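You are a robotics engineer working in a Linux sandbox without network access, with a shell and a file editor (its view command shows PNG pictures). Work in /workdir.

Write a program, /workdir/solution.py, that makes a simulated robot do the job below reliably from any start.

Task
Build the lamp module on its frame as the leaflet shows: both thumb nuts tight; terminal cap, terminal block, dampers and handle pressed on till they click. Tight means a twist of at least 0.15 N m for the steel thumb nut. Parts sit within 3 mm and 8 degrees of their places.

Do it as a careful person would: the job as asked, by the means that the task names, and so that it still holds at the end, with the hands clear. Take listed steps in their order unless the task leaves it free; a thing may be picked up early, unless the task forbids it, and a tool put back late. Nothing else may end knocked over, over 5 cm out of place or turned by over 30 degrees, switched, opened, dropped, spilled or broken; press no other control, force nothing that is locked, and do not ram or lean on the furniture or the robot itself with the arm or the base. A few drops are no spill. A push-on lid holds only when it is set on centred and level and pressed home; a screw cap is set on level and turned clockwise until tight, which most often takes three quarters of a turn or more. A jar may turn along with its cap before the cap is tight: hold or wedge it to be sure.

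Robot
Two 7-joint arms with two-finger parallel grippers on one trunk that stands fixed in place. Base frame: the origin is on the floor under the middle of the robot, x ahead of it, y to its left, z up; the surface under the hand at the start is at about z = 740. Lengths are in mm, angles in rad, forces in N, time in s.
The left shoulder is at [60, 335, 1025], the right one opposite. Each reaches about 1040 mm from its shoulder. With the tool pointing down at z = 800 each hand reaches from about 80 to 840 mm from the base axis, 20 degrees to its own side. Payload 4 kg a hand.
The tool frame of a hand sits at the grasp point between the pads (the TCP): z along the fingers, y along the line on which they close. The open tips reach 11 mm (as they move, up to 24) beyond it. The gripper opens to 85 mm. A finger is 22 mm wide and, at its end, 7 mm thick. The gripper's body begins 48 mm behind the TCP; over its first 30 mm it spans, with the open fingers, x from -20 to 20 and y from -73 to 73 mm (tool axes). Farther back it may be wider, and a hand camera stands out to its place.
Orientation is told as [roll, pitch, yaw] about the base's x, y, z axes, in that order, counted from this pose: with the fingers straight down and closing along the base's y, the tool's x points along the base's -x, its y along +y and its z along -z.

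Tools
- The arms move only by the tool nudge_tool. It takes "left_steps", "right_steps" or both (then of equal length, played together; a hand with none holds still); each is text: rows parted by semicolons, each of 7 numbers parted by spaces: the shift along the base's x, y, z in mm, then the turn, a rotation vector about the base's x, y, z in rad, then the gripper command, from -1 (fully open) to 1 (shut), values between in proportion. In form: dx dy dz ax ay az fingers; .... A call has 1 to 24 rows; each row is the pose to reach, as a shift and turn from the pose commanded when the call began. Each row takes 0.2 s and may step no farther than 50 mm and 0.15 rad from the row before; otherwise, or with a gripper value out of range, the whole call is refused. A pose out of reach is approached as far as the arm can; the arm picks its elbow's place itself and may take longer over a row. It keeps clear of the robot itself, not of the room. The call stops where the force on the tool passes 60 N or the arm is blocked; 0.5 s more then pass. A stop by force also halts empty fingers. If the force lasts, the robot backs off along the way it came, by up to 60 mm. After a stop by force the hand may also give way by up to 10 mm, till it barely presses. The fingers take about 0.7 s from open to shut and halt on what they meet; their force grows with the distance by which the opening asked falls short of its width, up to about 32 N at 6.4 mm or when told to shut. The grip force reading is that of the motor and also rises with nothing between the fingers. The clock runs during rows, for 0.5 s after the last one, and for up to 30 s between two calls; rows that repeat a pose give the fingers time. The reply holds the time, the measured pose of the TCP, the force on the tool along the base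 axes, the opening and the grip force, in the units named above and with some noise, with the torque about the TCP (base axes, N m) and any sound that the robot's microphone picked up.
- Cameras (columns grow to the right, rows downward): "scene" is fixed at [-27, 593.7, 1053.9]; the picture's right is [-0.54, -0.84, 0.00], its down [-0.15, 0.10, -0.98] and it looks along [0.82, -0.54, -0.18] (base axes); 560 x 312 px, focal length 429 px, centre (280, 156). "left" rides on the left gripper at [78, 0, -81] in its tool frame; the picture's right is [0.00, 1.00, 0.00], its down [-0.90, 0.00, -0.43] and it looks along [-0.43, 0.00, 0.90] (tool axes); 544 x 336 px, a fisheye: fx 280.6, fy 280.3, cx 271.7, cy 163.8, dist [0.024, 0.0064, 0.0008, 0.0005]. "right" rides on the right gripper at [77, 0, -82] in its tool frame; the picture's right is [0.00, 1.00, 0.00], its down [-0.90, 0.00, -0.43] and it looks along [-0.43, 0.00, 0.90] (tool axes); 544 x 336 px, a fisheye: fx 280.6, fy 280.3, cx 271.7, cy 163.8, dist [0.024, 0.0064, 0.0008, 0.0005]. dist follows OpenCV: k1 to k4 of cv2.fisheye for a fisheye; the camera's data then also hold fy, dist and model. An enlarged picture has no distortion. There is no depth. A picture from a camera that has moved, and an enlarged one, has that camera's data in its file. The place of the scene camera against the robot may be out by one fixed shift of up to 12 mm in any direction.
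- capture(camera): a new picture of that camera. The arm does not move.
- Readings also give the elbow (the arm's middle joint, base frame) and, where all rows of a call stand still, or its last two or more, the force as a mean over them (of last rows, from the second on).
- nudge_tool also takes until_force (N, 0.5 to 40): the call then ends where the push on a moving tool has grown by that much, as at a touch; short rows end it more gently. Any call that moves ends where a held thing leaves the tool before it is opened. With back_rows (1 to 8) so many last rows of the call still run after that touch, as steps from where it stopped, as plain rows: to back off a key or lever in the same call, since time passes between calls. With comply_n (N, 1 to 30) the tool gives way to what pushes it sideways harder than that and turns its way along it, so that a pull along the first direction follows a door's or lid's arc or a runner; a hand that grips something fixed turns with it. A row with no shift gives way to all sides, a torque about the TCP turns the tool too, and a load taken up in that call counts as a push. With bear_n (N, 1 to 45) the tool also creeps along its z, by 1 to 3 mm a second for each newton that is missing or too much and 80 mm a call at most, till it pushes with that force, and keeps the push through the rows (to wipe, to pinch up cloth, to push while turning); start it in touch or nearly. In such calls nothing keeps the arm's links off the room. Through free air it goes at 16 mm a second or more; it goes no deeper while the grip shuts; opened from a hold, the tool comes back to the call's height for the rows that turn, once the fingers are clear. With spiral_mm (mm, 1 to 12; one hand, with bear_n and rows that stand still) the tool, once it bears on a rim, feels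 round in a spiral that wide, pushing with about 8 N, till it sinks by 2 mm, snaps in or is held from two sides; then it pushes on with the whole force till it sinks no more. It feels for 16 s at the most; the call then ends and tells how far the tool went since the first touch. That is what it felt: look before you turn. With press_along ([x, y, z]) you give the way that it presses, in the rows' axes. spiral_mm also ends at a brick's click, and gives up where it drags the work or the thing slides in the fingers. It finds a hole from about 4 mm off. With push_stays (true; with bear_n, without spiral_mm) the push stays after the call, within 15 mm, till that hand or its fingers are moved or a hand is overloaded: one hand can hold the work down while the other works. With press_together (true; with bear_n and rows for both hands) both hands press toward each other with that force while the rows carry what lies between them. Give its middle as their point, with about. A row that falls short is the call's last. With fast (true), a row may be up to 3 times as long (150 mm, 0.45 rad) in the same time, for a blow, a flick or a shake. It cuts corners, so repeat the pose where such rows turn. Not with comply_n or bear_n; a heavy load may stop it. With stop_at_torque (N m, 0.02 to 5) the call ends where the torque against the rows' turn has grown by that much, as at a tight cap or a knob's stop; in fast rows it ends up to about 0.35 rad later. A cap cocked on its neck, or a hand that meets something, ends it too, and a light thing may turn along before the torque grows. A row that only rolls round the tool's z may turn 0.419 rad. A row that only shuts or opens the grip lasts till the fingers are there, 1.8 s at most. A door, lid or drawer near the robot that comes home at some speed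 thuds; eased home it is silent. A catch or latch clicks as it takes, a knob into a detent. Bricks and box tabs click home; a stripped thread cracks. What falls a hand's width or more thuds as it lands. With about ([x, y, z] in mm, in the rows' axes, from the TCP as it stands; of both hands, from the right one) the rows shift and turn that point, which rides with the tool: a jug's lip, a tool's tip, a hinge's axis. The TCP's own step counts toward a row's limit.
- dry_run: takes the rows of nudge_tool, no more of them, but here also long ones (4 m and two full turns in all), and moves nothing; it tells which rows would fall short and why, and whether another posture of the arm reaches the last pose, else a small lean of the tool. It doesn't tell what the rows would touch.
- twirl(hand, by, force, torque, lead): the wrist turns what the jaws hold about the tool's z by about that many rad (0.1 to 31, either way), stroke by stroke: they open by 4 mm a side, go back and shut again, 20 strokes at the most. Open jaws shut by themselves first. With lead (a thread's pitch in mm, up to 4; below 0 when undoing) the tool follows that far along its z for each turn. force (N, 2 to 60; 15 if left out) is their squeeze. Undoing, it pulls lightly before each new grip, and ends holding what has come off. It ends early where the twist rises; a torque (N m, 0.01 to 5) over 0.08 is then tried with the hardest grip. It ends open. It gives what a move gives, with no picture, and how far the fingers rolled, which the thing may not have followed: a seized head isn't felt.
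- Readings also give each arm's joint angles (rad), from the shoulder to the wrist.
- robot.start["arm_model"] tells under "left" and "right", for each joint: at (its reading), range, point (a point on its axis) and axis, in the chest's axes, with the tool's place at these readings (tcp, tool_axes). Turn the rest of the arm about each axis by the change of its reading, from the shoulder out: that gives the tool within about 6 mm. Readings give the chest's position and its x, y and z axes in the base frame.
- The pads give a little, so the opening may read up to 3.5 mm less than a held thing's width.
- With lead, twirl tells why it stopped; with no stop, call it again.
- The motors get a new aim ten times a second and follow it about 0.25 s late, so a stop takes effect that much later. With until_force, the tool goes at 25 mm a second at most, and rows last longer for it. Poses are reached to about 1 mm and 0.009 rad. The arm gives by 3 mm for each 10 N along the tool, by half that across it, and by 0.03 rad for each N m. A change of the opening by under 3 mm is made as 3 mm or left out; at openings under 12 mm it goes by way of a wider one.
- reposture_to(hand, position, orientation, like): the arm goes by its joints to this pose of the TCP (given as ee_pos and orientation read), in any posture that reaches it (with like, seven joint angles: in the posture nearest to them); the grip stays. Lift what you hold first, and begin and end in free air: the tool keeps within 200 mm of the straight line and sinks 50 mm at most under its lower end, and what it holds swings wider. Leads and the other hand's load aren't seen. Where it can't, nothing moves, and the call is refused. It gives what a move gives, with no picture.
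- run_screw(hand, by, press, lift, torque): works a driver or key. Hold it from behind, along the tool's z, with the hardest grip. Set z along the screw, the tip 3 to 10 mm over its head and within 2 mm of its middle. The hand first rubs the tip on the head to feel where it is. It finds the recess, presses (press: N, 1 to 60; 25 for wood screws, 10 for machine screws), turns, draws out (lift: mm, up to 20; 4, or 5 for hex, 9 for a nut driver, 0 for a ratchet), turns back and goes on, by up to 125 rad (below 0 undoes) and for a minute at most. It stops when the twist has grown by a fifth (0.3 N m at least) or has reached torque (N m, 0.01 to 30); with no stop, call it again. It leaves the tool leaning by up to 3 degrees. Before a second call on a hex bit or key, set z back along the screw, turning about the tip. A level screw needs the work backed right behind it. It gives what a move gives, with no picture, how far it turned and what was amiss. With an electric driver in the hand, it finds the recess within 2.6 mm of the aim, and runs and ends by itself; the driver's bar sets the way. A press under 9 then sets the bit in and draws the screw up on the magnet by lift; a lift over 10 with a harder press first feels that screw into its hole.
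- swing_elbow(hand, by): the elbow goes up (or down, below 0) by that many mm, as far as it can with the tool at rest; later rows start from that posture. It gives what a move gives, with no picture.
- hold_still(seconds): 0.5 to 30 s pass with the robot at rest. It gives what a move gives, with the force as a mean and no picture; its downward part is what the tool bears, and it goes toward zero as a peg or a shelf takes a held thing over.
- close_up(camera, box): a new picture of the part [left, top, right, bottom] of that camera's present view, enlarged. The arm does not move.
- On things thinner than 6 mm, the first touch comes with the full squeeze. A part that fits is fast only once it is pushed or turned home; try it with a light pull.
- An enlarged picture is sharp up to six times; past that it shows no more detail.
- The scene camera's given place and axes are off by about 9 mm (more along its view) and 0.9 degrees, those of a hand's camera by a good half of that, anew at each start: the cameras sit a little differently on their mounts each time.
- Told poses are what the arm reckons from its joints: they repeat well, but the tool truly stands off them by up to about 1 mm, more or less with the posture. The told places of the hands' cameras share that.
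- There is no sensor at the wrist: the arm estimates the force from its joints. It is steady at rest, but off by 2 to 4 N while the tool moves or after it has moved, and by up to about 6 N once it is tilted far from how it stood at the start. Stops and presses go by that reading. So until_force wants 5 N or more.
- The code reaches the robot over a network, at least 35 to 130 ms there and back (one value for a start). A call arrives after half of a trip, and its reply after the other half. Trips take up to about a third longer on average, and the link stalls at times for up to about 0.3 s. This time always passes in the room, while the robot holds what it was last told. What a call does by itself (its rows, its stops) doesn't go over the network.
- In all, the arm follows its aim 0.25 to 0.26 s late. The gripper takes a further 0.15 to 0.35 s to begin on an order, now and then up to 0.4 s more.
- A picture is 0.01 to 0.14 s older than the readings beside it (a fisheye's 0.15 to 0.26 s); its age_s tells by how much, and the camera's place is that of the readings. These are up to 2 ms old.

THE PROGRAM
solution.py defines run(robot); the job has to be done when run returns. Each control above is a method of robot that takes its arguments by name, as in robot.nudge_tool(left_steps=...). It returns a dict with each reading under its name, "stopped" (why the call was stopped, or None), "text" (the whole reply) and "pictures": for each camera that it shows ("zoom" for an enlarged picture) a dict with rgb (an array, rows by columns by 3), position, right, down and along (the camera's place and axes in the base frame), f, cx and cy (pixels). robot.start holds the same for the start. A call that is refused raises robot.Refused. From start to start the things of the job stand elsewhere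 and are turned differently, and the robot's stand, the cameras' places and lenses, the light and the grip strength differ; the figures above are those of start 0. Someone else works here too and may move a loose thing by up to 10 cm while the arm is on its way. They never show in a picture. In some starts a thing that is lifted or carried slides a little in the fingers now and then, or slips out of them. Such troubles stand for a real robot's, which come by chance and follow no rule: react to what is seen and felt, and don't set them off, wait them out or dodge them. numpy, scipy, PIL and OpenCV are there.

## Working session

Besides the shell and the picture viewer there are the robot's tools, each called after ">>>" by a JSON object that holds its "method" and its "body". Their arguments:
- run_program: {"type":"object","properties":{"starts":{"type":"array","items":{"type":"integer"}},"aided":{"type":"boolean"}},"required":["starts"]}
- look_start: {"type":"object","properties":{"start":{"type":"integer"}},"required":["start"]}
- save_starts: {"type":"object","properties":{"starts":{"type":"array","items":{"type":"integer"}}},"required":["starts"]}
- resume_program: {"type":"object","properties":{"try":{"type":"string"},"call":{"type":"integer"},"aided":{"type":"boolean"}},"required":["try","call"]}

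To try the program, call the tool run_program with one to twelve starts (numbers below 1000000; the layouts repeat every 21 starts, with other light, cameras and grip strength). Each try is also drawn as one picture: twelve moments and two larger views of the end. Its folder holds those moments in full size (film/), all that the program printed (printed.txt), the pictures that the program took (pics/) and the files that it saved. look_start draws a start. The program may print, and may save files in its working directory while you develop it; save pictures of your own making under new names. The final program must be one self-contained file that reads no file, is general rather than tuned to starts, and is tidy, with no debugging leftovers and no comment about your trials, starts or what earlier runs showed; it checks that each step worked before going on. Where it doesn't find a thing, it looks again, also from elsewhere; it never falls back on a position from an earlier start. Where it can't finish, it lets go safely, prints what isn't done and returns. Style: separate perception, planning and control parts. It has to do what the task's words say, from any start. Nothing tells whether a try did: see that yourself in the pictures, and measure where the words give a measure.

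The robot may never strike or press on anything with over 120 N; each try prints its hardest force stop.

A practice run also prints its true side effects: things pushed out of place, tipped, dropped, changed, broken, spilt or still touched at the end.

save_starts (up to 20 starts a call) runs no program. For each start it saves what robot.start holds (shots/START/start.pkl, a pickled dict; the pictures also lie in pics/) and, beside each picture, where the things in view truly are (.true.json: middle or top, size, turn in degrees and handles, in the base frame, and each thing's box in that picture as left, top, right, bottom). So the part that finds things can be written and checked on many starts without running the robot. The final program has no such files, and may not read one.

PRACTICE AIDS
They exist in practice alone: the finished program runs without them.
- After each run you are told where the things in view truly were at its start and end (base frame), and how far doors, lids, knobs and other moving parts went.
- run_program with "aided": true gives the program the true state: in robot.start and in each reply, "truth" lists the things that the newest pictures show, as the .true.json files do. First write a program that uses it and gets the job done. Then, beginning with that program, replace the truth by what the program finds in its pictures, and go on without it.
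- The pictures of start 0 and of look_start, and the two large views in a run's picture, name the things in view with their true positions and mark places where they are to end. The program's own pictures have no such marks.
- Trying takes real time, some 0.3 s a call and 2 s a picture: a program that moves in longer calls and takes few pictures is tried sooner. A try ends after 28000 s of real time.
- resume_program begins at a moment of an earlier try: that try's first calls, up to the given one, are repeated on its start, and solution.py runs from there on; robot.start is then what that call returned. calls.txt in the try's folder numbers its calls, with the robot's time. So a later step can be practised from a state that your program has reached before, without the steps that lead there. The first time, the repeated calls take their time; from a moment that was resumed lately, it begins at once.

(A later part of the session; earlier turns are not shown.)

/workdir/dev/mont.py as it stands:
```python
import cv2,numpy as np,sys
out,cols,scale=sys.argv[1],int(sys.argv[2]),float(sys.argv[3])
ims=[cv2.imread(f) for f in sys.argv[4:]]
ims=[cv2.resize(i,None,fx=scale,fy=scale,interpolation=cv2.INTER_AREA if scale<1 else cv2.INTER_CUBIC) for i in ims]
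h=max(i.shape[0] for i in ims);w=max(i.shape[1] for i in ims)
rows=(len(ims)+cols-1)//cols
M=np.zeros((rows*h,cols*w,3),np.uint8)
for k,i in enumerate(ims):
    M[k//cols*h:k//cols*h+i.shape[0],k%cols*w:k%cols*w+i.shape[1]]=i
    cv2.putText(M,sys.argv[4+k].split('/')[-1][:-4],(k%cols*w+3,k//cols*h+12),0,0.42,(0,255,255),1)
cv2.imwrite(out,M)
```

```bash
cd /workdir && sed -e 's/\["left joints allow[^"]*"\]//; s/\["right joints allow[^"]*"\]//; s/"[a-z]* joints allow[^"]*", //' runs/009_start18/printed.txt | grep -v "nudge_tool {} pos.*gap=[0-9.]* $" | cut -c1-330
```

```text
left calibrated 0.8423340800965515 [-6.3 -2.1  6.7]
right calibrated 0.9096978235890365 [  2.    0.3 -12.4]
STEP front glass
  plan left 32 [0.  0.  4.5] lean 0.0 cost 2.0
    fit@20 glass (615.86 190.70 740.70 | -0.002 -0.001 -2.522) d=[ 0.86 -0.3   0.7 ] turn=[ 0.001 -0.002  0.009] s=0.78
    #22 t=34.2 rt=23 nudge_tool {'until_force': 10} pos=[616.4, 190.0, 769.3] F=[-0.9, -2.0, 0.8] T=[0.43, -0.15, -0.05] gap=41.5 
  gap 31.9 err [ 0.6  -0.48  0.19]
    fit@25 glass (616.12 189.83 740.79 | -0.001 -0.000 -2.526) d=[ 0.26 -0.87  0.1 ] turn=[-0.001  0.002 -0.004] s=0.84
  held vs plan (0.55 -0.02 -0.22 | -0.009 -0.003 -0.003)
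    fit@25 glass (616.13 189.84 740.80 | -0.001 -0.000 -2.526) d=[0.01 0.01 0.01] turn=[ 0. -0. -0.] s=0.84
    fit@29 frame (656.92 29.03 741.22 | 0.000 0.001 -1.299) d=[-0.11 -1.33  1.22] turn=[-0.001  0.    -0.008] s=0.73
    #31 t=48.4 rt=36 nudge_tool {'until_force': 10} pos=[657.1, 28.2, 782.6] F=[0.3, 0.3, 2.0] T=[0.04, -0.11, 0.0] gap=31.9 
    fit@33 frame (656.69 29.54 740.60 | -0.001 0.004 -1.297) d=[-0.24  0.51 -0.62] turn=[-0.003 -0.001  0.002] s=0.82
    fit@34 glass (656.94 28.44 754.16 | 0.001 0.004 1.839) d=[ 0.01 -0.11  0.16] turn=[-0.     0.001  0.001] s=0.83
    fit@34 glass (656.94 28.46 754.14 | 0.001 0.003 1.839) d=[ 0.   -0.09  0.13] turn=[0.    0.001 0.001] s=0.83
  align err [-0.44  1.26 -1.39]
  align err [ 0.16 -0.22 -0.09]
  align err [ 0.26 -0.24  0.21]
    #38 t=55.7 rt=43 nudge_tool {'until_force': 7} pos=[656.9, 29.7, 775.3] F=[-1.8, -3.1, 2.4] T=[0.52, -0.32, -0.03] gap=31.9 ["stopped in row 9 (left hand): the force on the tool changed by as much as was asked; the commanded pose now lies on the row's line, as far along as the tool got"]
  lowered to (-0.19 0.35 0.49 | 0.001 -0.001 -3.137) F [-1.8 -3.1  2.4]
    fit@43 frame (656.84 29.60 740.74 | -0.001 0.005 -1.298) d=[0.15 0.06 0.14] turn=[-0.002 -0.    -0.001] s=0.80
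    fit@43 glass (656.72 29.76 746.85 | -0.003 0.003 1.845) d=[-0.11  0.12  0.11] turn=[ 0.002 -0.002  0.001] s=0.75
  rests at (0.14 0.07 0.11 | -0.002 0.003 0.001)
STEP lamp
  plan left 18 [-1.7  1.  36.5] lean 0.27 cost 1.4
    fit@47 lamp (804.24 97.66 741.23 | 0.000 0.001 -2.930) d=[ 0.24 -1.34  1.23] turn=[-0.001  0.     0.003] s=0.79
    #49 t=70.8 rt=54 nudge_tool {'until_force': 10} pos=[800.0, 99.3, 801.9] F=[-1.3, -1.0, 1.4] T=[0.14, -0.17, 0.17] gap=28.1 
  gap 18.0 err [0.14 0.18 0.64]
    fit@52 lamp (804.07 97.66 741.43 | 0.005 0.004 -2.927) d=[-0.16  0.01  0.2 ] turn=[-0.003  0.005  0.003] s=0.79
  held vs plan (0.22 -0.44 -0.34 | -0.003 0.004 0.002)
    fit@52 lamp (804.09 97.67 741.57 | 0.006 0.004 -2.928) d=[0.02 0.   0.13] turn=[ 0.     0.001 -0.001] s=0.80
    fit@56 frame (657.30 29.51 740.79 | -0.001 0.005 -1.298) d=[ 0.47 -0.1   0.05] turn=[ 0. -0.  0.] s=0.76
    #58 t=82.8 rt=66 nudge_tool {'until_force': 10} pos=[653.4, 30.6, 829.9] F=[-0.4, -1.5, 1.3] T=[0.19, 0.02, 0.01] gap=18.0 
    fit@60 frame (657.14 29.29 740.80 | -0.001 0.005 -1.297) d=[-0.16 -0.22  0.01] turn=[0.    0.    0.001] s=0.78
    fit@61 lamp (658.05 29.23 769.82 | -0.006 0.006 -2.869) d=[ 0.07 -0.02  0.27] turn=[ 0.001 -0.    -0.001] s=0.78
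    fit@61 lamp (658.04 29.23 769.67 | -0.007 0.006 -2.868) d=[ 0.06 -0.03  0.13] turn=[ 0.    -0.002  0.   ] s=0.77
  align err [-0.81  0.14 -0.4 ]
  align err [-0.24 -0.27  0.14]
  align err [ 0.56 -0.47 -0.46]
    #65 t=90.4 rt=73 nudge_tool {'until_force': 7} pos=[653.3, 30.5, 821.6] F=[-1.0, -1.2, 1.8] T=[0.16, -0.16, 0.08] gap=18.0 ["stopped in row 12 (left hand): the force on the tool changed by as much as was asked; the commanded pose now lies on the row's line, as far along as the tool got"]
  lowered to (0.38 0.62 1.59 | -0.001 -0.004 -1.571) F [-1.  -1.2  1.8]
    fit@70 frame (657.15 29.25 740.77 | -0.001 0.006 -1.298) d=[ 0.01 -0.04 -0.02] turn=[-0.     0.    -0.001] s=0.77
    fit@70 lamp (657.29 29.20 760.87 | 0.002 0.003 -2.868) d=[ 0.15 -0.16  1.1 ] turn=[0.003 0.003 0.   ] s=0.79
  rests at (-0.10 0.20 1.10 | -0.002 0.004 0.000)
STEP vent screen
  plan right 40 [ 0.   0.  19.5] lean 0.45 cost 2.7
    fit@75 screen (769.71 -109.44 747.85 | -0.000 -0.001 -0.142) d=[-0.29  0.56 -0.15] turn=[ 0.001 -0.    -0.003] s=0.90
    #77 t=110.1 rt=85 nudge_tool {'until_force': 10} pos=[768.7, -119.5, 788.0] F=[0.7, 0.9, -0.3] T=[-0.27, 0.02, 0.13] gap=49.6 
  gap 40.0 err [ 0.31 -0.23  0.07]
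    fit@80 screen (770.28 -109.67 747.58 | -0.013 -0.006 -0.140) d=[ 0.57 -0.23 -0.27] turn=[ 0.005 -0.013  0.002] s=0.84
  held vs plan (-0.01 -0.22 -0.55 | -0.011 -0.002 0.006)
    fit@80 screen (770.38 -109.42 746.65 | -0.020 -0.022 -0.139) d=[ 0.1   0.24 -0.94] turn=[ 0.015 -0.006  0.001] s=0.86
    fit@84 frame (656.91 29.67 739.90 | -0.002 0.003 -1.301) d=[-0.24  0.42 -0.88] turn=[ 0.002 -0.001 -0.003] s=0.79
    #86 t=124.2 rt=97 nudge_tool {'until_force': 10} pos=[613.7, 17.4, 800.2] F=[-0.9, 1.2, 0.3] T=[-0.27, -0.11, -0.07] gap=40.0 
    fit@88 frame (656.56 29.32 739.83 | -0.002 0.001 -1.301) d=[-0.35 -0.35 -0.06] turn=[ 0.002 -0.    -0.   ] s=0.81
    fit@89 screen (622.44 20.18 759.07 | -0.004 0.005 -1.305) d=[-0.08 -0.03 -0.71] turn=[ 0.002 -0.001 -0.001] s=0.79
    fit@89 screen (622.45 20.18 759.61 | -0.001 0.007 -1.304) d=[-0.07 -0.02 -0.17] turn=[-0.     0.001  0.   ] s=0.77
  align err [-0.52 -0.09 -0.19]
  align err [-0.63 -0.35 -0.44]
  align err [ 0.89 -0.23  0.56]
    #93 t=131.6 rt=106 nudge_tool {'until_force': 7} pos=[613.3, 16.9, 794.3] F=[-1.1, 1.3, -0.2] T=[-0.27, -0.2, -0.14] gap=40.0 ["stopped in row 12 (right hand): the force on the tool changed by as much as was asked; the commanded pose now lies on the row's line, as far along as the tool got"]
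  lowered to (0.18 0.28 7.85 | -0.002 -0.003 0.003) F [-1.1  1.3 -0.2]
    fit@98 frame (656.94 29.44 739.59 | -0.003 0.001 -1.300) d=[ 0.38  0.12 -0.24] turn=[ 0.001 -0.001  0.   ] s=0.78
    fit@98 screen (622.39 19.92 745.21 | -0.007 0.001 -1.295) d=[-0.32 -0.04 -0.29] turn=[-0.    -0.005  0.005] s=0.86
  rests at (-0.05 -0.32 -0.29 | -0.001 -0.004 0.005)
STEP vent screen
  plan right 40 [-0.  8. 21.] lean 0.27 cost 3.1
    fit@102 screen (764.90 -143.88 747.72 | -0.000 -0.001 -0.147) d=[-0.1   0.12 -0.28] turn=[ 0.001 -0.    -0.007] s=0.87
    #104 t=147.6 rt=118 nudge_tool {'until_force': 10} pos=[765.1, -142.3, 789.7] F=[-0.3, 0.5, -0.1] T=[-0.19, -0.12, 0.05] gap=49.6 
  gap 40.0 err [ 0.22 -0.07  0.05]
    fit@107 screen (764.79 -144.21 747.68 | -0.002 -0.000 -0.147) d=[-0.11 -0.33 -0.04] turn=[-0.001 -0.002 -0.   ] s=0.93
  held vs plan (0.02 -0.22 -0.15 | -0.005 0.003 0.004)
    fit@107 screen (764.79 -144.25 747.59 | -0.003 -0.000 -0.147) d=[-0.   -0.03 -0.09] turn=[ 0. -0. -0.] s=0.93
    fit@111 frame (657.03 30.26 739.92 | -0.002 0.000 -1.304) d=[0.09 0.82 0.33] turn=[ 0.     0.001 -0.004] s=0.65
    #113 t=161.6 rt=134 nudge_tool {'until_force': 10} pos=[692.8, 40.5, 802.3] F=[-0.7, 0.3, 0.3] T=[-0.19, -0.06, 0.13] gap=40.0 
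    fit@115 frame (657.63 29.78 739.62 | -0.000 0.000 -1.286) d=[ 0.6  -0.48 -0.3 ] turn=[0.    0.001 0.018] s=0.64
    fit@116 screen (690.19 39.69 757.13 | -0.010 -0.004 -1.305) d=[-0.62 -0.4  -2.12] turn=[ 0.003 -0.009  0.   ] s=0.89
    fit@116 screen (690.80 40.06 759.15 | -0.001 -0.002 -1.306) d=[-0.02 -0.04 -0.1 ] turn=[ 0.001  0.    -0.   ] s=0.88
  align err [ 0.85 -0.37 -0.08]
  align err [-0.6   0.19 -0.16]
  align err [ 0.07 -0.11  1.22]
    #119 t=167.8 rt=143 nudge_tool {'until_force': 7} pos=[693.2, 40.2, 797.5] F=[-1.4, -0.2, -0.4] T=[-0.28, -0.05, -0.04] gap=40.0 ["stopped in row 11 (right hand): the force on the tool changed by as much as was asked; the commanded pose now lies on the row's line, as far along as the tool got"]
  lowered to (-0.27 -0.56 8.68 | 0.004 0.002 -0.001) F [-1.4 -0.2 -0.4]
    fit@124 frame (657.55 29.73 739.62 | 0.002 0.001 -1.289) d=[-0.08 -0.05  0.01] turn=[-0.001  0.002 -0.003] s=0.67
    fit@124 screen (691.39 39.58 745.07 | 0.003 0.001 -1.292) d=[-0.27 -0.02 -0.49] turn=[-0.     0.001 -0.003] s=0.76
  rests at (-0.06 -0.27 -0.49 | -0.000 0.001 -0.003)
STEP clamp plate
  plan left 58 [0.  0.  9.5] lean 0.0 cost 2.2
    fit@129 plate (746.17 284.26 739.33 | -0.002 -0.004 1.421) d=[ 0.17 -0.74 -0.67] turn=[ 0.004 -0.002  0.007] s=0.73
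    #131 t=187.8 rt=159 nudge_tool {'until_force': 10} pos=[745.9, 284.2, 768.7] F=[-0.6, -0.8, 1.7] T=[0.09, -0.28, 0.0] gap=68.4 
  gap 58.0 err [-0.12 -0.03  0.62]
    fit@134 plate (745.86 284.67 739.36 | -0.001 -0.002 1.421) d=[-0.31  0.41  0.03] turn=[-0.003  0.     0.   ] s=0.68
  held vs plan (0.28 0.05 -0.45 | 0.003 -0.003 -0.002)
    fit@134 plate (745.86 284.67 739.36 | -0.001 -0.002 1.421) d=[-0.   -0.    0.01] turn=[-0. -0.  0.] s=0.68
    fit@138 frame (656.96 29.20 741.26 | 0.001 0.001 -1.298) d=[-0.59 -0.53  1.63] turn=[-0.001 -0.001 -0.009] s=0.76
    #140 t=201.5 rt=174 nudge_tool {'until_force': 10} pos=[657.2, 29.0, 811.8] F=[0.4, -0.5, 0.7] T=[0.17, 0.04, 0.07] gap=58.0 
    fit@142 frame (657.09 29.61 740.88 | 0.001 0.003 -1.299) d=[ 0.13  0.42 -0.38] turn=[-0.002 -0.    -0.001] s=0.77
    fit@143 plate (656.92 30.12 782.34 | 0.006 0.016 1.845) d=[-0.17  0.62  0.03] turn=[-0.013  0.003  0.003] s=0.62
    fit@143 plate (656.92 30.12 782.33 | 0.005 0.015 1.845) d=[-0.17  0.62  0.02] turn=[-0.013  0.002  0.003] s=0.62
  align err [ 0.28 -0.18 -0.35]
  align err [ 0.38  0.33 -0.06]
  align err [ 0.09 -0.72  0.45]
    #147 t=209.9 rt=185 nudge_tool {'until_force': 7} pos=[657.7, 28.2, 796.4] F=[-0.2, -0.8, 2.7] T=[0.07, 0.04, 0.07] gap=58.0 
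  lowered to (0.38 0.46 0.75 | -0.002 -0.004 3.139) F [-0.2 -0.8  2.7]
    fit@152 frame (656.97 29.05 740.67 | -0.001 0.005 -1.298) d=[-0.11 -0.57 -0.21] turn=[-0.002 -0.001  0.001] s=0.77
    fit@152 plate (657.28 28.95 766.49 | -0.002 0.004 1.841) d=[ 0.33 -0.22  0.62] turn=[ 0.002 -0.002 -0.003] s=0.77
  rests at (-0.31 -0.25 0.62 | -0.001 0.002 -0.003)
STEP thumb nut
  plan left 22.6 [ 0.   0.  19.5] lean 0.0 cost 1.4
    fit@156 nut (610.52 274.67 740.54 | -0.002 0.003 1.990) d=[ 0.52 -0.33  0.54] turn=[-0.003 -0.002  0.   ] s=0.50
    #158 t=224.8 rt=196 nudge_tool {'until_force': 10} pos=[610.1, 274.7, 784.3] F=[-0.7, -2.1, 1.2] T=[0.29, -0.07, -0.03] gap=32.9 
  gap 22.8 err [ 0.09 -0.21 -0.39]
    fit@161 nut (610.39 274.56 740.75 | 0.004 0.012 1.990) d=[-0.13 -0.11  0.21] turn=[-0.008  0.006 -0.   ] s=0.55
  held vs plan (0.25 0.29 0.45 | 0.009 -0.010 0.003)
    fit@161 nut (610.45 274.46 740.96 | 0.005 0.010 1.992) d=[ 0.06 -0.1   0.21] turn=[0.002 0.001 0.003] s=0.56
    fit@165 frame (657.13 29.13 741.29 | -0.001 0.006 -1.298) d=[0.16 0.08 0.62] turn=[-0.001 -0.     0.   ] s=0.79
    #167 t=236.9 rt=209 nudge_tool {'until_force': 10} pos=[646.4, 65.3, 825.4] F=[-0.5, -1.0, 2.4] T=[0.03, -0.16, -0.12] gap=22.8 
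    fit@169 frame (657.18 29.31 740.80 | -0.001 0.005 -1.297) d=[ 0.05  0.18 -0.49] turn=[ 0.001 -0.     0.   ] s=0.75
    fit@170 nut (646.69 65.87 782.10 | -0.005 0.006 1.847) d=[ 0.04 -0.03  0.12] turn=[ 0.002  0.001 -0.001] s=0.55
    fit@170 nut (646.68 65.90 782.05 | -0.006 0.006 1.847) d=[ 0.03 -0.01  0.06] turn=[ 0.002  0.001 -0.   ] s=0.55
  align err [ 0.3   0.47 -0.45]
  align err [ 0.64  0.35 -0.05]
  align err [-1.   -0.53 -0.15]
    #174 t=244.7 rt=219 nudge_tool {'until_force': 7} pos=[646.0, 65.8, 817.6] F=[0.1, -0.7, 2.5] T=[0.02, -0.01, 0.01] gap=22.8 ["stopped in row 14 (left hand): the force on the tool changed by as much as was asked; the commanded pose now lies on the row's line, as far along as the tool got"]
  lowered to (-0.22 -0.65 5.75 | -0.001 -0.001 -3.139) F [ 0.1 -0.7  2.5]
    #175 t=290.6 rt=274 twirl {'hand': 'left', 'by': 10, 'force': 15, 'lead': 0.8} pos=[652.0, 66.7, 820.5] F=[-1.1, -2.1, 0.8] T=[0.24, -0.19, 0.02] gap=34.8 ['fingers rolled: 10.001', 'strokes: 5']
  twirled (0.87 5.83 8.65 | -0.004 -0.006 2.557) [0.286, 1.023, -0.333, 0.974, 0.316, 1.166, 1.299]
    #178 t=338.0 rt=333 twirl {'hand': 'left', 'by': 10, 'force': 15, 'lead': 0.8} pos=[658.1, 65.6, 821.0] F=[-1.3, -1.3, -0.4] T=[0.07, -0.21, -0.01] gap=34.8 ['fingers rolled: 10.001', 'strokes: 5']
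  twirled (3.99 11.48 9.14 | -0.007 -0.006 1.977) [0.241, 1.052, -0.452, 0.944, 0.415, 1.196, 1.838]
    #181 t=384.0 rt=390 twirl {'hand': 'left', 'by': 10, 'force': 15, 'lead': 0.8} pos=[662.5, 64.1, 827.3] F=[-0.7, -1.4, 0.3] T=[0.17, -0.08, 0.02] gap=0.0 ['fingers rolled: 7.33', 'strokes: 3', 'stopped: the grip shut on nothing']
  twirled (6.91 15.44 15.43 | -0.023 -0.028 -2.214) [0.419, 1.005, 0.007, 0.937, 0.002, 1.166, -0.045]
    #184 t=387.3 rt=394 twirl {'hand': 'left', 'by': 10, 'force': 15, 'lead': 0.8} pos=[662.5, 64.1, 827.3] F=[-0.9, -1.2, 0.2] T=[0.16, -0.12, 0.03] gap=0.0 ['fingers rolled: 0.0', 'strokes: 0', 'stopped: the jaws are shut, and hold nothing']
  twirled (6.91 15.44 15.43 | -0.023 -0.028 -2.214) [0.421, 1.005, 0.007, 0.937, 0.002, 1.166, -0.045]
    fit@191 frame (663.14 28.68 740.65 | -0.001 0.006 -1.358) d=[ 5.96 -0.62 -0.15] turn=[-0.001 -0.    -0.061] s=0.27
    fit@191 nut (655.16 66.01 770.36 | -0.013 0.014 1.783) d=[0.07 0.03 1.93] turn=[-0.008 -0.012 -0.   ] s=0.26
  rests at (0.00 -0.08 1.93 | 0.010 0.010 -0.001)
STEP thumb nut
  plan left 22.6 [ 0.  0. 18.] lean 0.0 cost 1.6
    fit@195 nut (673.16 341.03 740.54 | -0.002 0.004 1.868) d=[ 0.16 -0.97  0.54] turn=[-0.004 -0.002  0.   ] s=0.49
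    #197 t=402.3 rt=405 nudge_tool {'until_force': 10} pos=[672.6, 341.4, 783.2] F=[-0.3, -1.6, 0.6] T=[0.14, -0.03, -0.03] gap=32.9 
  gap 22.8 err [-0.59  0.11  0.51]
    fit@200 nut (672.95 341.20 740.62 | -0.024 0.002 1.867) d=[-0.22  0.17  0.08] turn=[ 0.002 -0.022  0.   ] s=0.54
  held vs plan (-0.14 -0.49 -0.32 | 0.006 0.022 -0.001)
    fit@200 nut (672.97 341.16 740.70 | -0.024 0.001 1.872) d=[ 0.02 -0.04  0.08] turn=[ 0.    -0.     0.004] s=0.54
    fit@204 frame (665.05 24.25 740.46 | -0.001 0.006 -1.367) d=[ 1.92 -4.44 -0.18] turn=[-0.    -0.    -0.009] s=0.18
    #206 t=415.6 rt=421 nudge_tool {'until_force': 10} pos=[672.9, -12.5, 825.0] F=[0.3, -1.9, 1.2] T=[0.27, -0.01, 0.02] gap=22.8 
    fit@208 frame (665.33 23.10 739.94 | -0.001 0.007 -1.363) d=[ 0.28 -1.15 -0.52] turn=[-0.001 -0.     0.004] s=0.16
    fit@209 nut (672.03 -12.89 783.06 | 0.012 0.004 1.779) d=[-0.23 -0.16  0.4 ] turn=[0.002 0.011 0.005] s=0.54
    fit@209 nut (671.99 -12.74 782.79 | 0.011 0.006 1.776) d=[-0.28 -0.02  0.13] turn=[-0.     0.009  0.002] s=0.53
  align err [ 0.99 -1.09 -1.45]
  align err [-0.06 -0.24  0.16]
  align err [ 0.14 -0.14  0.26]
    #212 t=422.9 rt=430 nudge_tool {'until_force': 7} pos=[673.2, -14.0, 811.8] F=[-2.3, -1.9, 5.1] T=[0.33, -0.07, 0.08] gap=22.8 
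  lowered to (0.43 -0.25 1.14 | -0.003 -0.000 3.139) F [-2.3 -1.9  5.1]
    #213 t=443.2 rt=454 twirl {'hand': 'left', 'by': 10, 'force': 15, 'lead': 0.8} pos=[672.3, -13.0, 809.2] F=[0.4, -0.4, 0.8] T=[-0.03, 0.07, 0.16] gap=0.0 ['fingers rolled: 1.92', 'strokes: 2', 'stopped: the grip shut on nothing']
  twirled (-1.38 -0.86 -1.45 | 0.020 0.001 -1.922) [0.508, 1.216, 0.002, 0.52, -0.003, 1.414, -0.363]
    #216 t=446.5 rt=457 twirl {'hand': 'left', 'by': 10, 'force': 15, 'lead': 0.8} pos=[672.3, -13.0, 809.2] F=[0.4, -0.4, 0.9] T=[-0.03, 0.06, 0.15] gap=0.0 ['fingers rolled: 0.0', 'strokes: 0', 'stopped: the jaws are shut, and hold nothing']
  twirled (-1.38 -0.86 -1.45 | 0.020 0.001 -1.922) [0.508, 1.216, 0.002, 0.52, -0.003, 1.414, -0.363]
    #219 t=449.8 rt=460 twirl {'hand': 'left', 'by': 10, 'force': 15, 'lead': 0.8} pos=[672.3, -13.0, 809.1] F=[0.5, -0.4, 0.9] T=[-0.03, 0.08, 0.16] gap=0.0 ['fingers rolled: 0.0', 'strokes: 0', 'stopped: the jaws are shut, and hold nothing']
  twirled (-1.38 -0.86 -1.55 | 0.020 0.001 -1.922) [0.508, 1.216, 0.002, 0.52, -0.003, 1.414, -0.363]
    #222 t=453.1 rt=464 twirl {'hand': 'left', 'by': 10, 'force': 15, 'lead': 0.8} pos=[672.3, -13.0, 809.1] F=[0.6, -0.2, 0.7] T=[-0.08, 0.08, 0.16] gap=0.0 ['fingers rolled: 0.0', 'strokes: 0', 'stopped: the jaws are shut, and hold nothing']
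  twirled (-1.38 -0.86 -1.55 | 0.020 0.001 -1.922) [0.508, 1.216, 0.002, 0.52, -0.003, 1.414, -0.363]
    fit@229 frame (669.82 29.11 740.16 | -0.002 0.007 -1.322) d=[4.49 6.02 0.22] turn=[-0.     0.     0.041] s=0.29
    fit@229 nut (679.13 -7.34 768.28 | -0.002 0.013 1.819) d=[ 0.01  0.19 -0.15] turn=[-0.006 -0.001 -0.   ] s=0.14
  rests at (0.18 -0.05 -0.15 | 0.006 -0.001 -0.000)
STEP terminal cap
  plan left 16 [0. 0. 3.] lean 0.09 cost 1.6
    fit@233 cap (723.92 189.79 740.53 | -0.001 0.001 1.815) d=[-0.08 -0.21  0.53] turn=[-0.001 -0.001 -0.   ] s=0.92
    #235 t=470.2 rt=477 nudge_tool {'until_force': 10} pos=[723.2, 192.4, 767.1] F=[-0.8, -1.5, 0.9] T=[0.19, -0.21, 0.15] gap=24.8 
  gap 16.1 err [-0.07  0.25 -0.5 ]
    fit@238 cap (723.62 189.34 740.68 | -0.003 0.026 1.815) d=[-0.3  -0.45  0.15] turn=[-0.025 -0.002 -0.   ] s=0.82
  held vs plan (-0.48 -0.01 0.45 | 0.024 -0.004 0.005)
    fit@238 cap (723.58 189.36 740.36 | -0.012 0.053 1.815) d=[-0.04  0.02 -0.33] turn=[-0.027 -0.009  0.   ] s=0.84
    fit@242 frame (673.06 27.98 740.24 | -0.002 0.007 -1.293) d=[ 3.23 -1.13  0.08] turn=[-0.   -0.    0.03] s=0.24
    #244 t=481.9 rt=490 nudge_tool {'until_force': 10} pos=[673.4, 31.2, 845.2] F=[-1.2, -3.4, -0.2] T=[0.43, -0.14, 0.13] gap=16.1 
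    fit@246 frame (673.67 28.31 739.85 | -0.002 0.007 -1.265) d=[ 0.61  0.33 -0.39] turn=[ 0.    -0.     0.027] s=0.26
    fit@247 cap (673.27 28.91 818.71 | -0.002 0.023 1.328) d=[ 0.01 -0.   -0.12] turn=[-0.016  0.001  0.001] s=0.81
    fit@247 cap (673.26 28.88 818.84 | -0.002 0.012 1.327) d=[-0.   -0.03  0.02] turn=[-0.006  0.     0.   ] s=0.81
  align err [ 0.36 -0.15 -0.11]
  align err [ 0.55  0.67 -0.41]
  align err [-0.79 -0.07  0.72]
    #251 t=488.7 rt=500 nudge_tool {'until_force': 7} pos=[673.8, 30.8, 843.3] F=[-0.4, -1.3, 1.0] T=[0.2, -0.07, 0.0] gap=16.1 ["stopped in row 9 (left hand): the force on the tool changed by as much as was asked; the commanded pose now lies on the row's line, as far along as the tool got"]
  lowered to (0.26 -0.03 9.51 | -0.006 0.000 2.619) F [-0.4 -1.3  1. ]
    #252 t=492.9 rt=507 nudge_tool {'until_force': 20} pos=[674.9, 27.8, 840.6] F=[-3.4, -0.3, 17.4] T=[-0.11, -0.04, 0.06] gap=16.1 
  pressed 20 (3.71 0.42 6.79 | -0.016 -0.011 2.618) F [-3.4 -0.3 17.4]
    #253 t=497.1 rt=516 nudge_tool {'until_force': 30} pos=[674.6, 23.5, 832.8] F=[-8.5, -4.7, 29.7] T=[0.35, -0.14, -0.01] gap=16.1 
  pressed 30 (7.89 -0.89 -1.02 | -0.025 -0.021 2.613) F [-8.5 -4.7 29.7]
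    #254 t=500.6 rt=524 nudge_tool {'until_force': 40} pos=[675.1, 23.5, 832.5] F=[-15.2, 0.0, 46.4] T=[0.52, -0.23, -0.02] gap=16.1 
  pressed 40 (8.11 -0.08 -1.32 | -0.027 -0.033 2.615) F [-15.2   0.   46.4]
Traceback (most recent call last):
  File "solution.py", line 999, in run
    _run(_Logged(robot))
    ~~~~^^^^^^^^^^^^^^^^
  File "solution.py", line 943, in run
    arm.move(raised(arm.tool,12),step=4); arm.move(raised(arm.tool,33))
    ~~~~~~~~^^^^^^^^^^^^^^^^^^^^^^^^^^^^
  File "solution.py", line 817, in move
    raise Trouble(f"the {self.side} hand was stopped on its way: {stopped}")
<run_path>.Trouble: the left hand was stopped on its way: None
```

View /workdir/runs/009_start18/film.png

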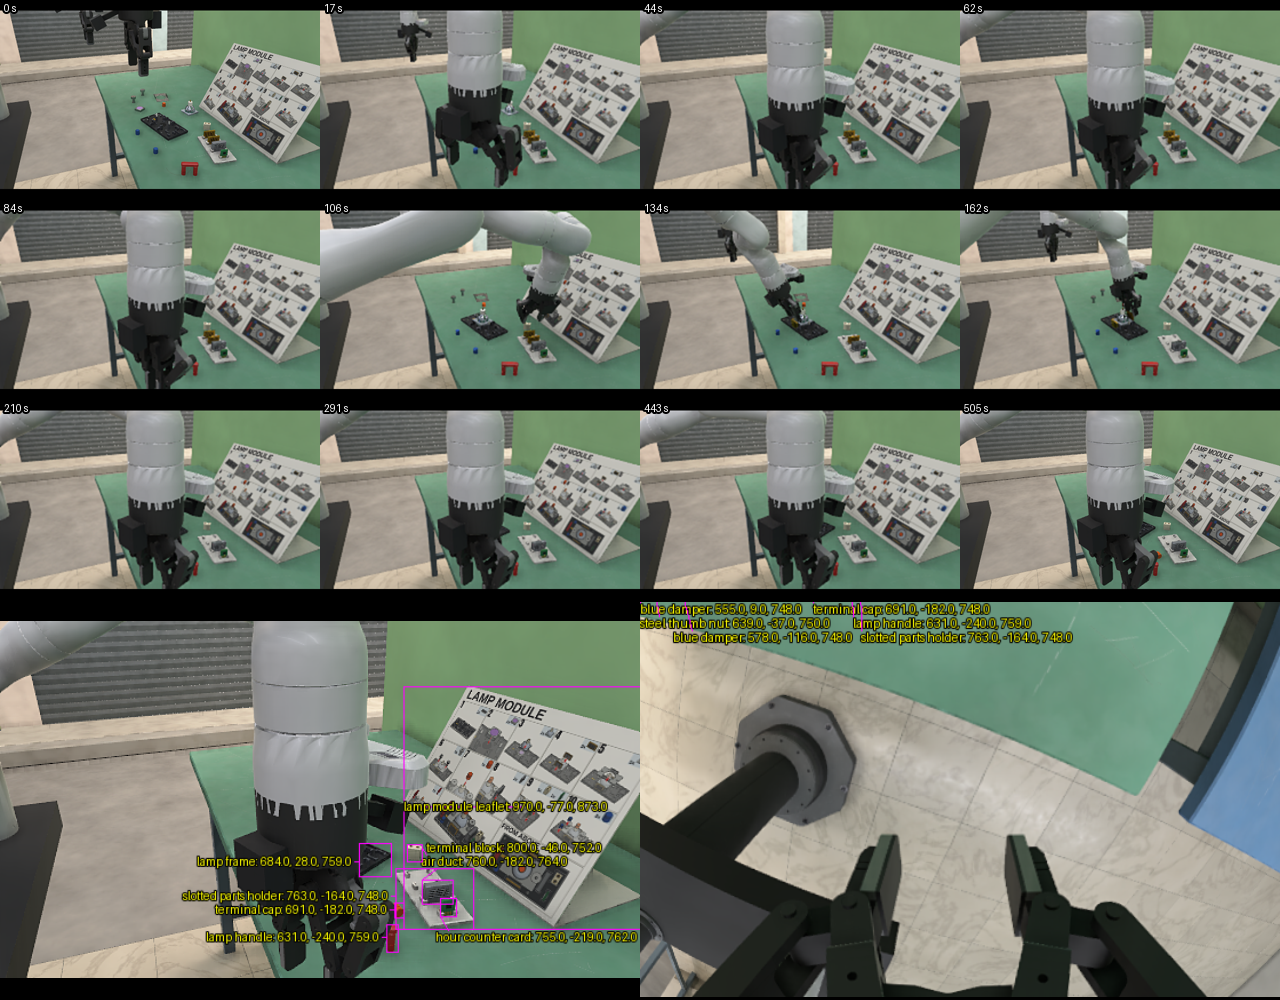

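```bash
cd /workdir/runs/009_start18 && ls pics | tr '\n' ' ' | tail -c 1500; ls *.jpg | tr '\n' ' '; python3 ../../dev/mont.py /tmp/m.png 4 0.72 o169_frame.jpg o170_nut.jpg pics/177_zoom.png pics/180_zoom.png pics/183_zoom.png o191_frame.jpg o088_frame.jpg o089_screen.jpg o098_frame.jpg o115_frame.jpg o143_plate.jpg o152_plate.jpg
```

```text
n 020_zoom.png 025_zoom.json 025_zoom.png 031_zoom.json 031_zoom.png 036_zoom.json 036_zoom.png 041_zoom.json 041_zoom.png 042_zoom.json 042_zoom.png 052_zoom.json 052_zoom.png 058_zoom.json 058_zoom.png 064_zoom.json 064_zoom.png 069_zoom.json 069_zoom.png 074_zoom.json 074_zoom.png 075_zoom.json 075_zoom.png 085_zoom.json 085_zoom.png 092_zoom.json 092_zoom.png 098_zoom.json 098_zoom.png 103_zoom.json 103_zoom.png 107_zoom.json 107_zoom.png 108_zoom.json 108_zoom.png 119_zoom.json 119_zoom.png 124_zoom.json 124_zoom.png 129_zoom.json 129_zoom.png 134_zoom.json 134_zoom.png 139_zoom.json 139_zoom.png 140_zoom.json 140_zoom.png 149_zoom.json 149_zoom.png 155_zoom.json 155_zoom.png 160_zoom.json 160_zoom.png 165_zoom.json 165_zoom.png 169_zoom.json 169_zoom.png 170_zoom.json 170_zoom.png 180_zoom.json 180_zoom.png 185_zoom.json 185_zoom.png 190_zoom.json 190_zoom.png 195_zoom.json 195_zoom.png 199_zoom.json 199_zoom.png 200_zoom.json 200_zoom.png 208_zoom.json 208_zoom.png 212_zoom.json 212_zoom.png 216_zoom.json 216_zoom.png 219_zoom.json 219_zoom.png 224_zoom.json 224_zoom.png 228_zoom.json 228_zoom.png 234_zoom.json 234_zoom.png 238_zoom.json 238_zoom.png 242_zoom.json 242_zoom.png 243_zoom.json 243_zoom.png 250_zoom.json 250_zoom.png 253_zoom.json 253_zoom.png 256_zoom.json 256_zoom.png 259_zoom.json 259_zoom.png 264_zoom.json 264_zoom.png 269_zoom.json 269_zoom.png 274_zoom.json 274_zoom.png 278_zoom.json 278_zoom.png 282_zoom.json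 282_zoom.png 283_zoom.json 283_zoom.png o020_glass.jpg o025_glass.jpg o029_frame.jpg o033_frame.jpg o034_glass.jpg o043_frame.jpg o043_glass.jpg o047_lamp.jpg o052_lamp.jpg o056_frame.jpg o060_frame.jpg o061_lamp.jpg o070_frame.jpg o070_lamp.jpg o075_screen.jpg o080_screen.jpg o084_frame.jpg o088_frame.jpg o089_screen.jpg o098_frame.jpg o098_screen.jpg o102_screen.jpg o107_screen.jpg o111_frame.jpg o115_frame.jpg o116_screen.jpg o124_frame.jpg o124_screen.jpg o129_plate.jpg o134_plate.jpg o138_frame.jpg o142_frame.jpg o143_plate.jpg o152_frame.jpg o152_plate.jpg o156_nut.jpg o161_nut.jpg o165_frame.jpg o169_frame.jpg o170_nut.jpg o191_frame.jpg o191_nut.jpg o195_nut.jpg o200_nut.jpg o204_frame.jpg o208_frame.jpg o209_nut.jpg o229_frame.jpg o229_nut.jpg o233_cap.jpg o238_cap.jpg o242_frame.jpg o246_frame.jpg o247_cap.jpg [ WARN:0@0.012] global loadsave.cpp:275 findDecoder imread_('pics/177_zoom.png'): can't open/read file: check file path/integrity
[ WARN:0@0.021] global loadsave.cpp:275 findDecoder imread_('pics/183_zoom.png'): can't open/read file: check file path/integrity
Traceback (most recent call last):
  File "/workdir/runs/009_start18/../../dev/mont.py", line 4, in <module>
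    ims=[cv2.resize(i,None,fx=scale,fy=scale,interpolation=cv2.INTER_AREA if scale<1 else cv2.INTER_CUBIC) for i in ims]
         ~~~~~~~~~~^^^^^^^^^^^^^^^^^^^^^^^^^^^^^^^^^^^^^^^^^^^^^^^^^^^^^^^^^^^^^^^^^^^^^^^^^^^^^^^^^^^^^^^
cv2.error: OpenCV(4.12.0) /io/opencv/modules/imgproc/src/resize.cpp:4208: error: (-215:Assertion failed) !ssize.empty() in function 'resize'
```

View /tmp/m.png

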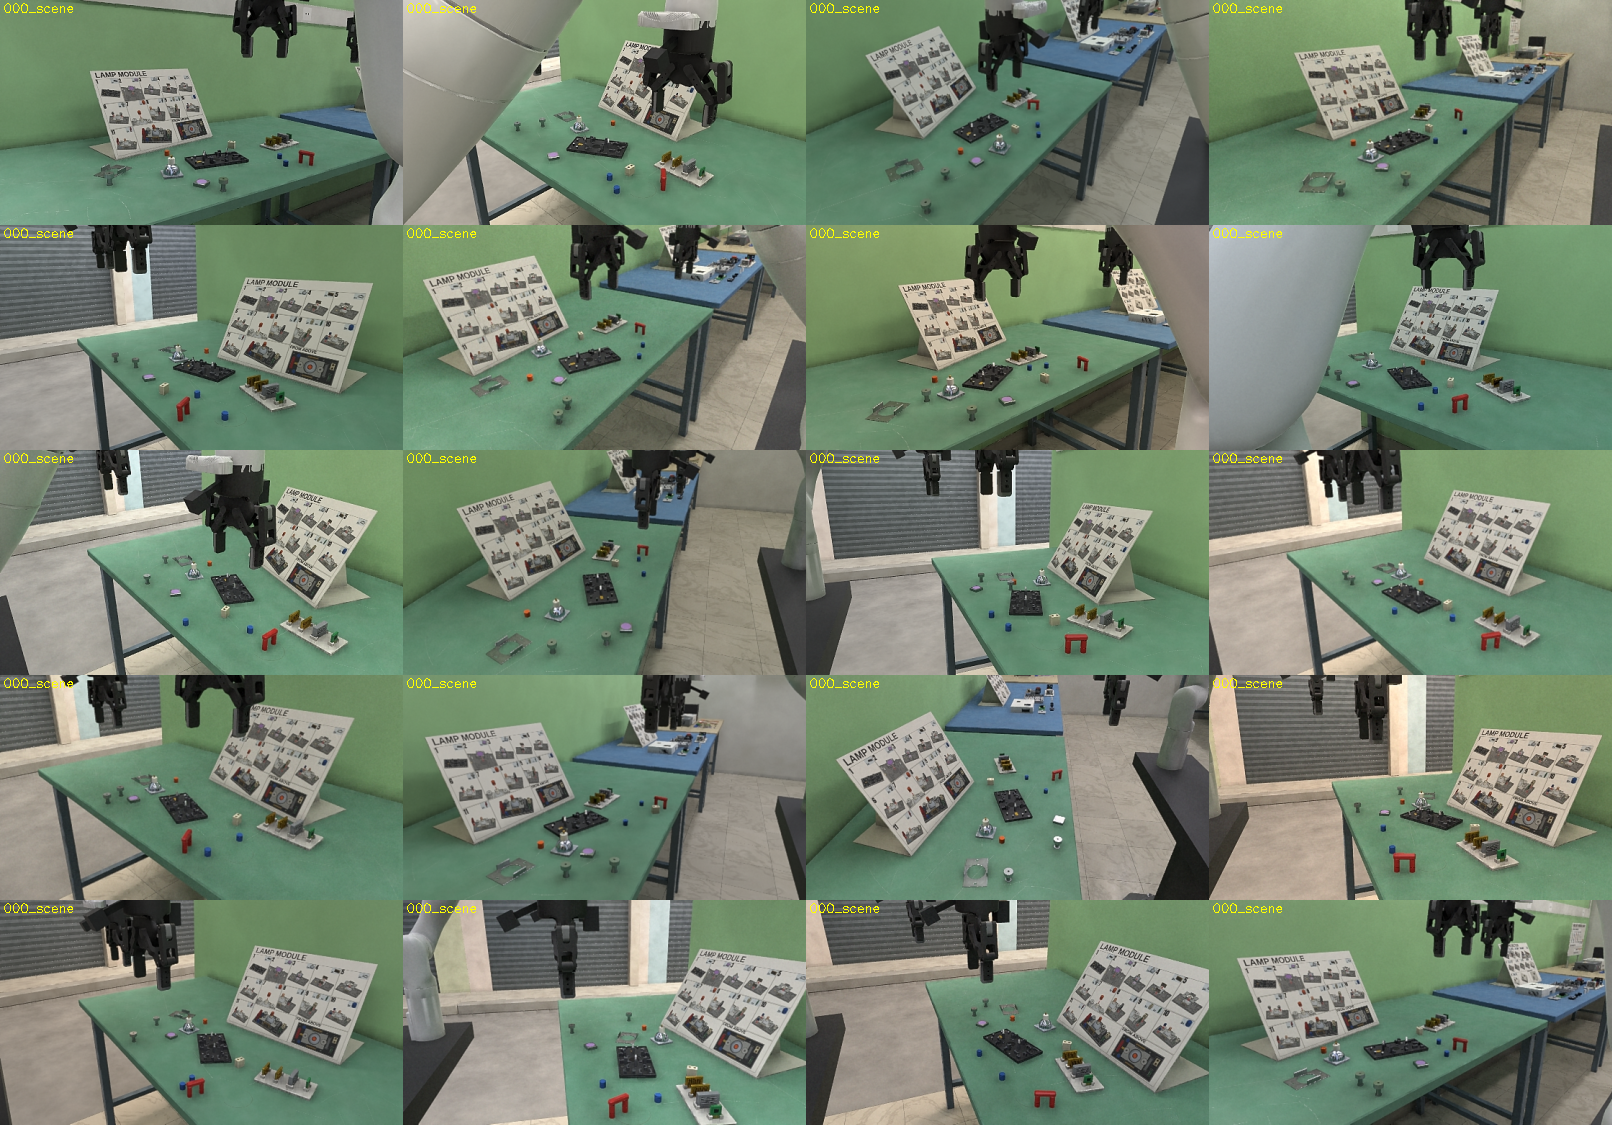

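```bash
cd /workdir/runs/009_start18 && python3 ../../dev/mont.py /tmp/m.png 4 0.72 o169_frame.jpg o170_nut.jpg pics/208_zoom.png pics/212_zoom.png pics/216_zoom.png o191_frame.jpg o088_frame.jpg o089_screen.jpg o098_frame.jpg o115_frame.jpg o143_plate.jpg o152_plate.jpg; sed -n 170,186p calls.txt
```

```text
170 238.3 s close_up
171 239.3 s nudge_tool
172 240.3 s nudge_tool
173 241.3 s nudge_tool
174 244.7 s nudge_tool
175 290.6 s twirl
176 291.7 s hold_still
177 291.8 s close_up
178 338.0 s twirl
179 339.1 s hold_still
180 339.2 s close_up
181 384.0 s twirl
182 385.1 s hold_still
183 385.2 s close_up
184 387.3 s twirl
185 388.4 s hold_still
186 388.5 s close_up
```

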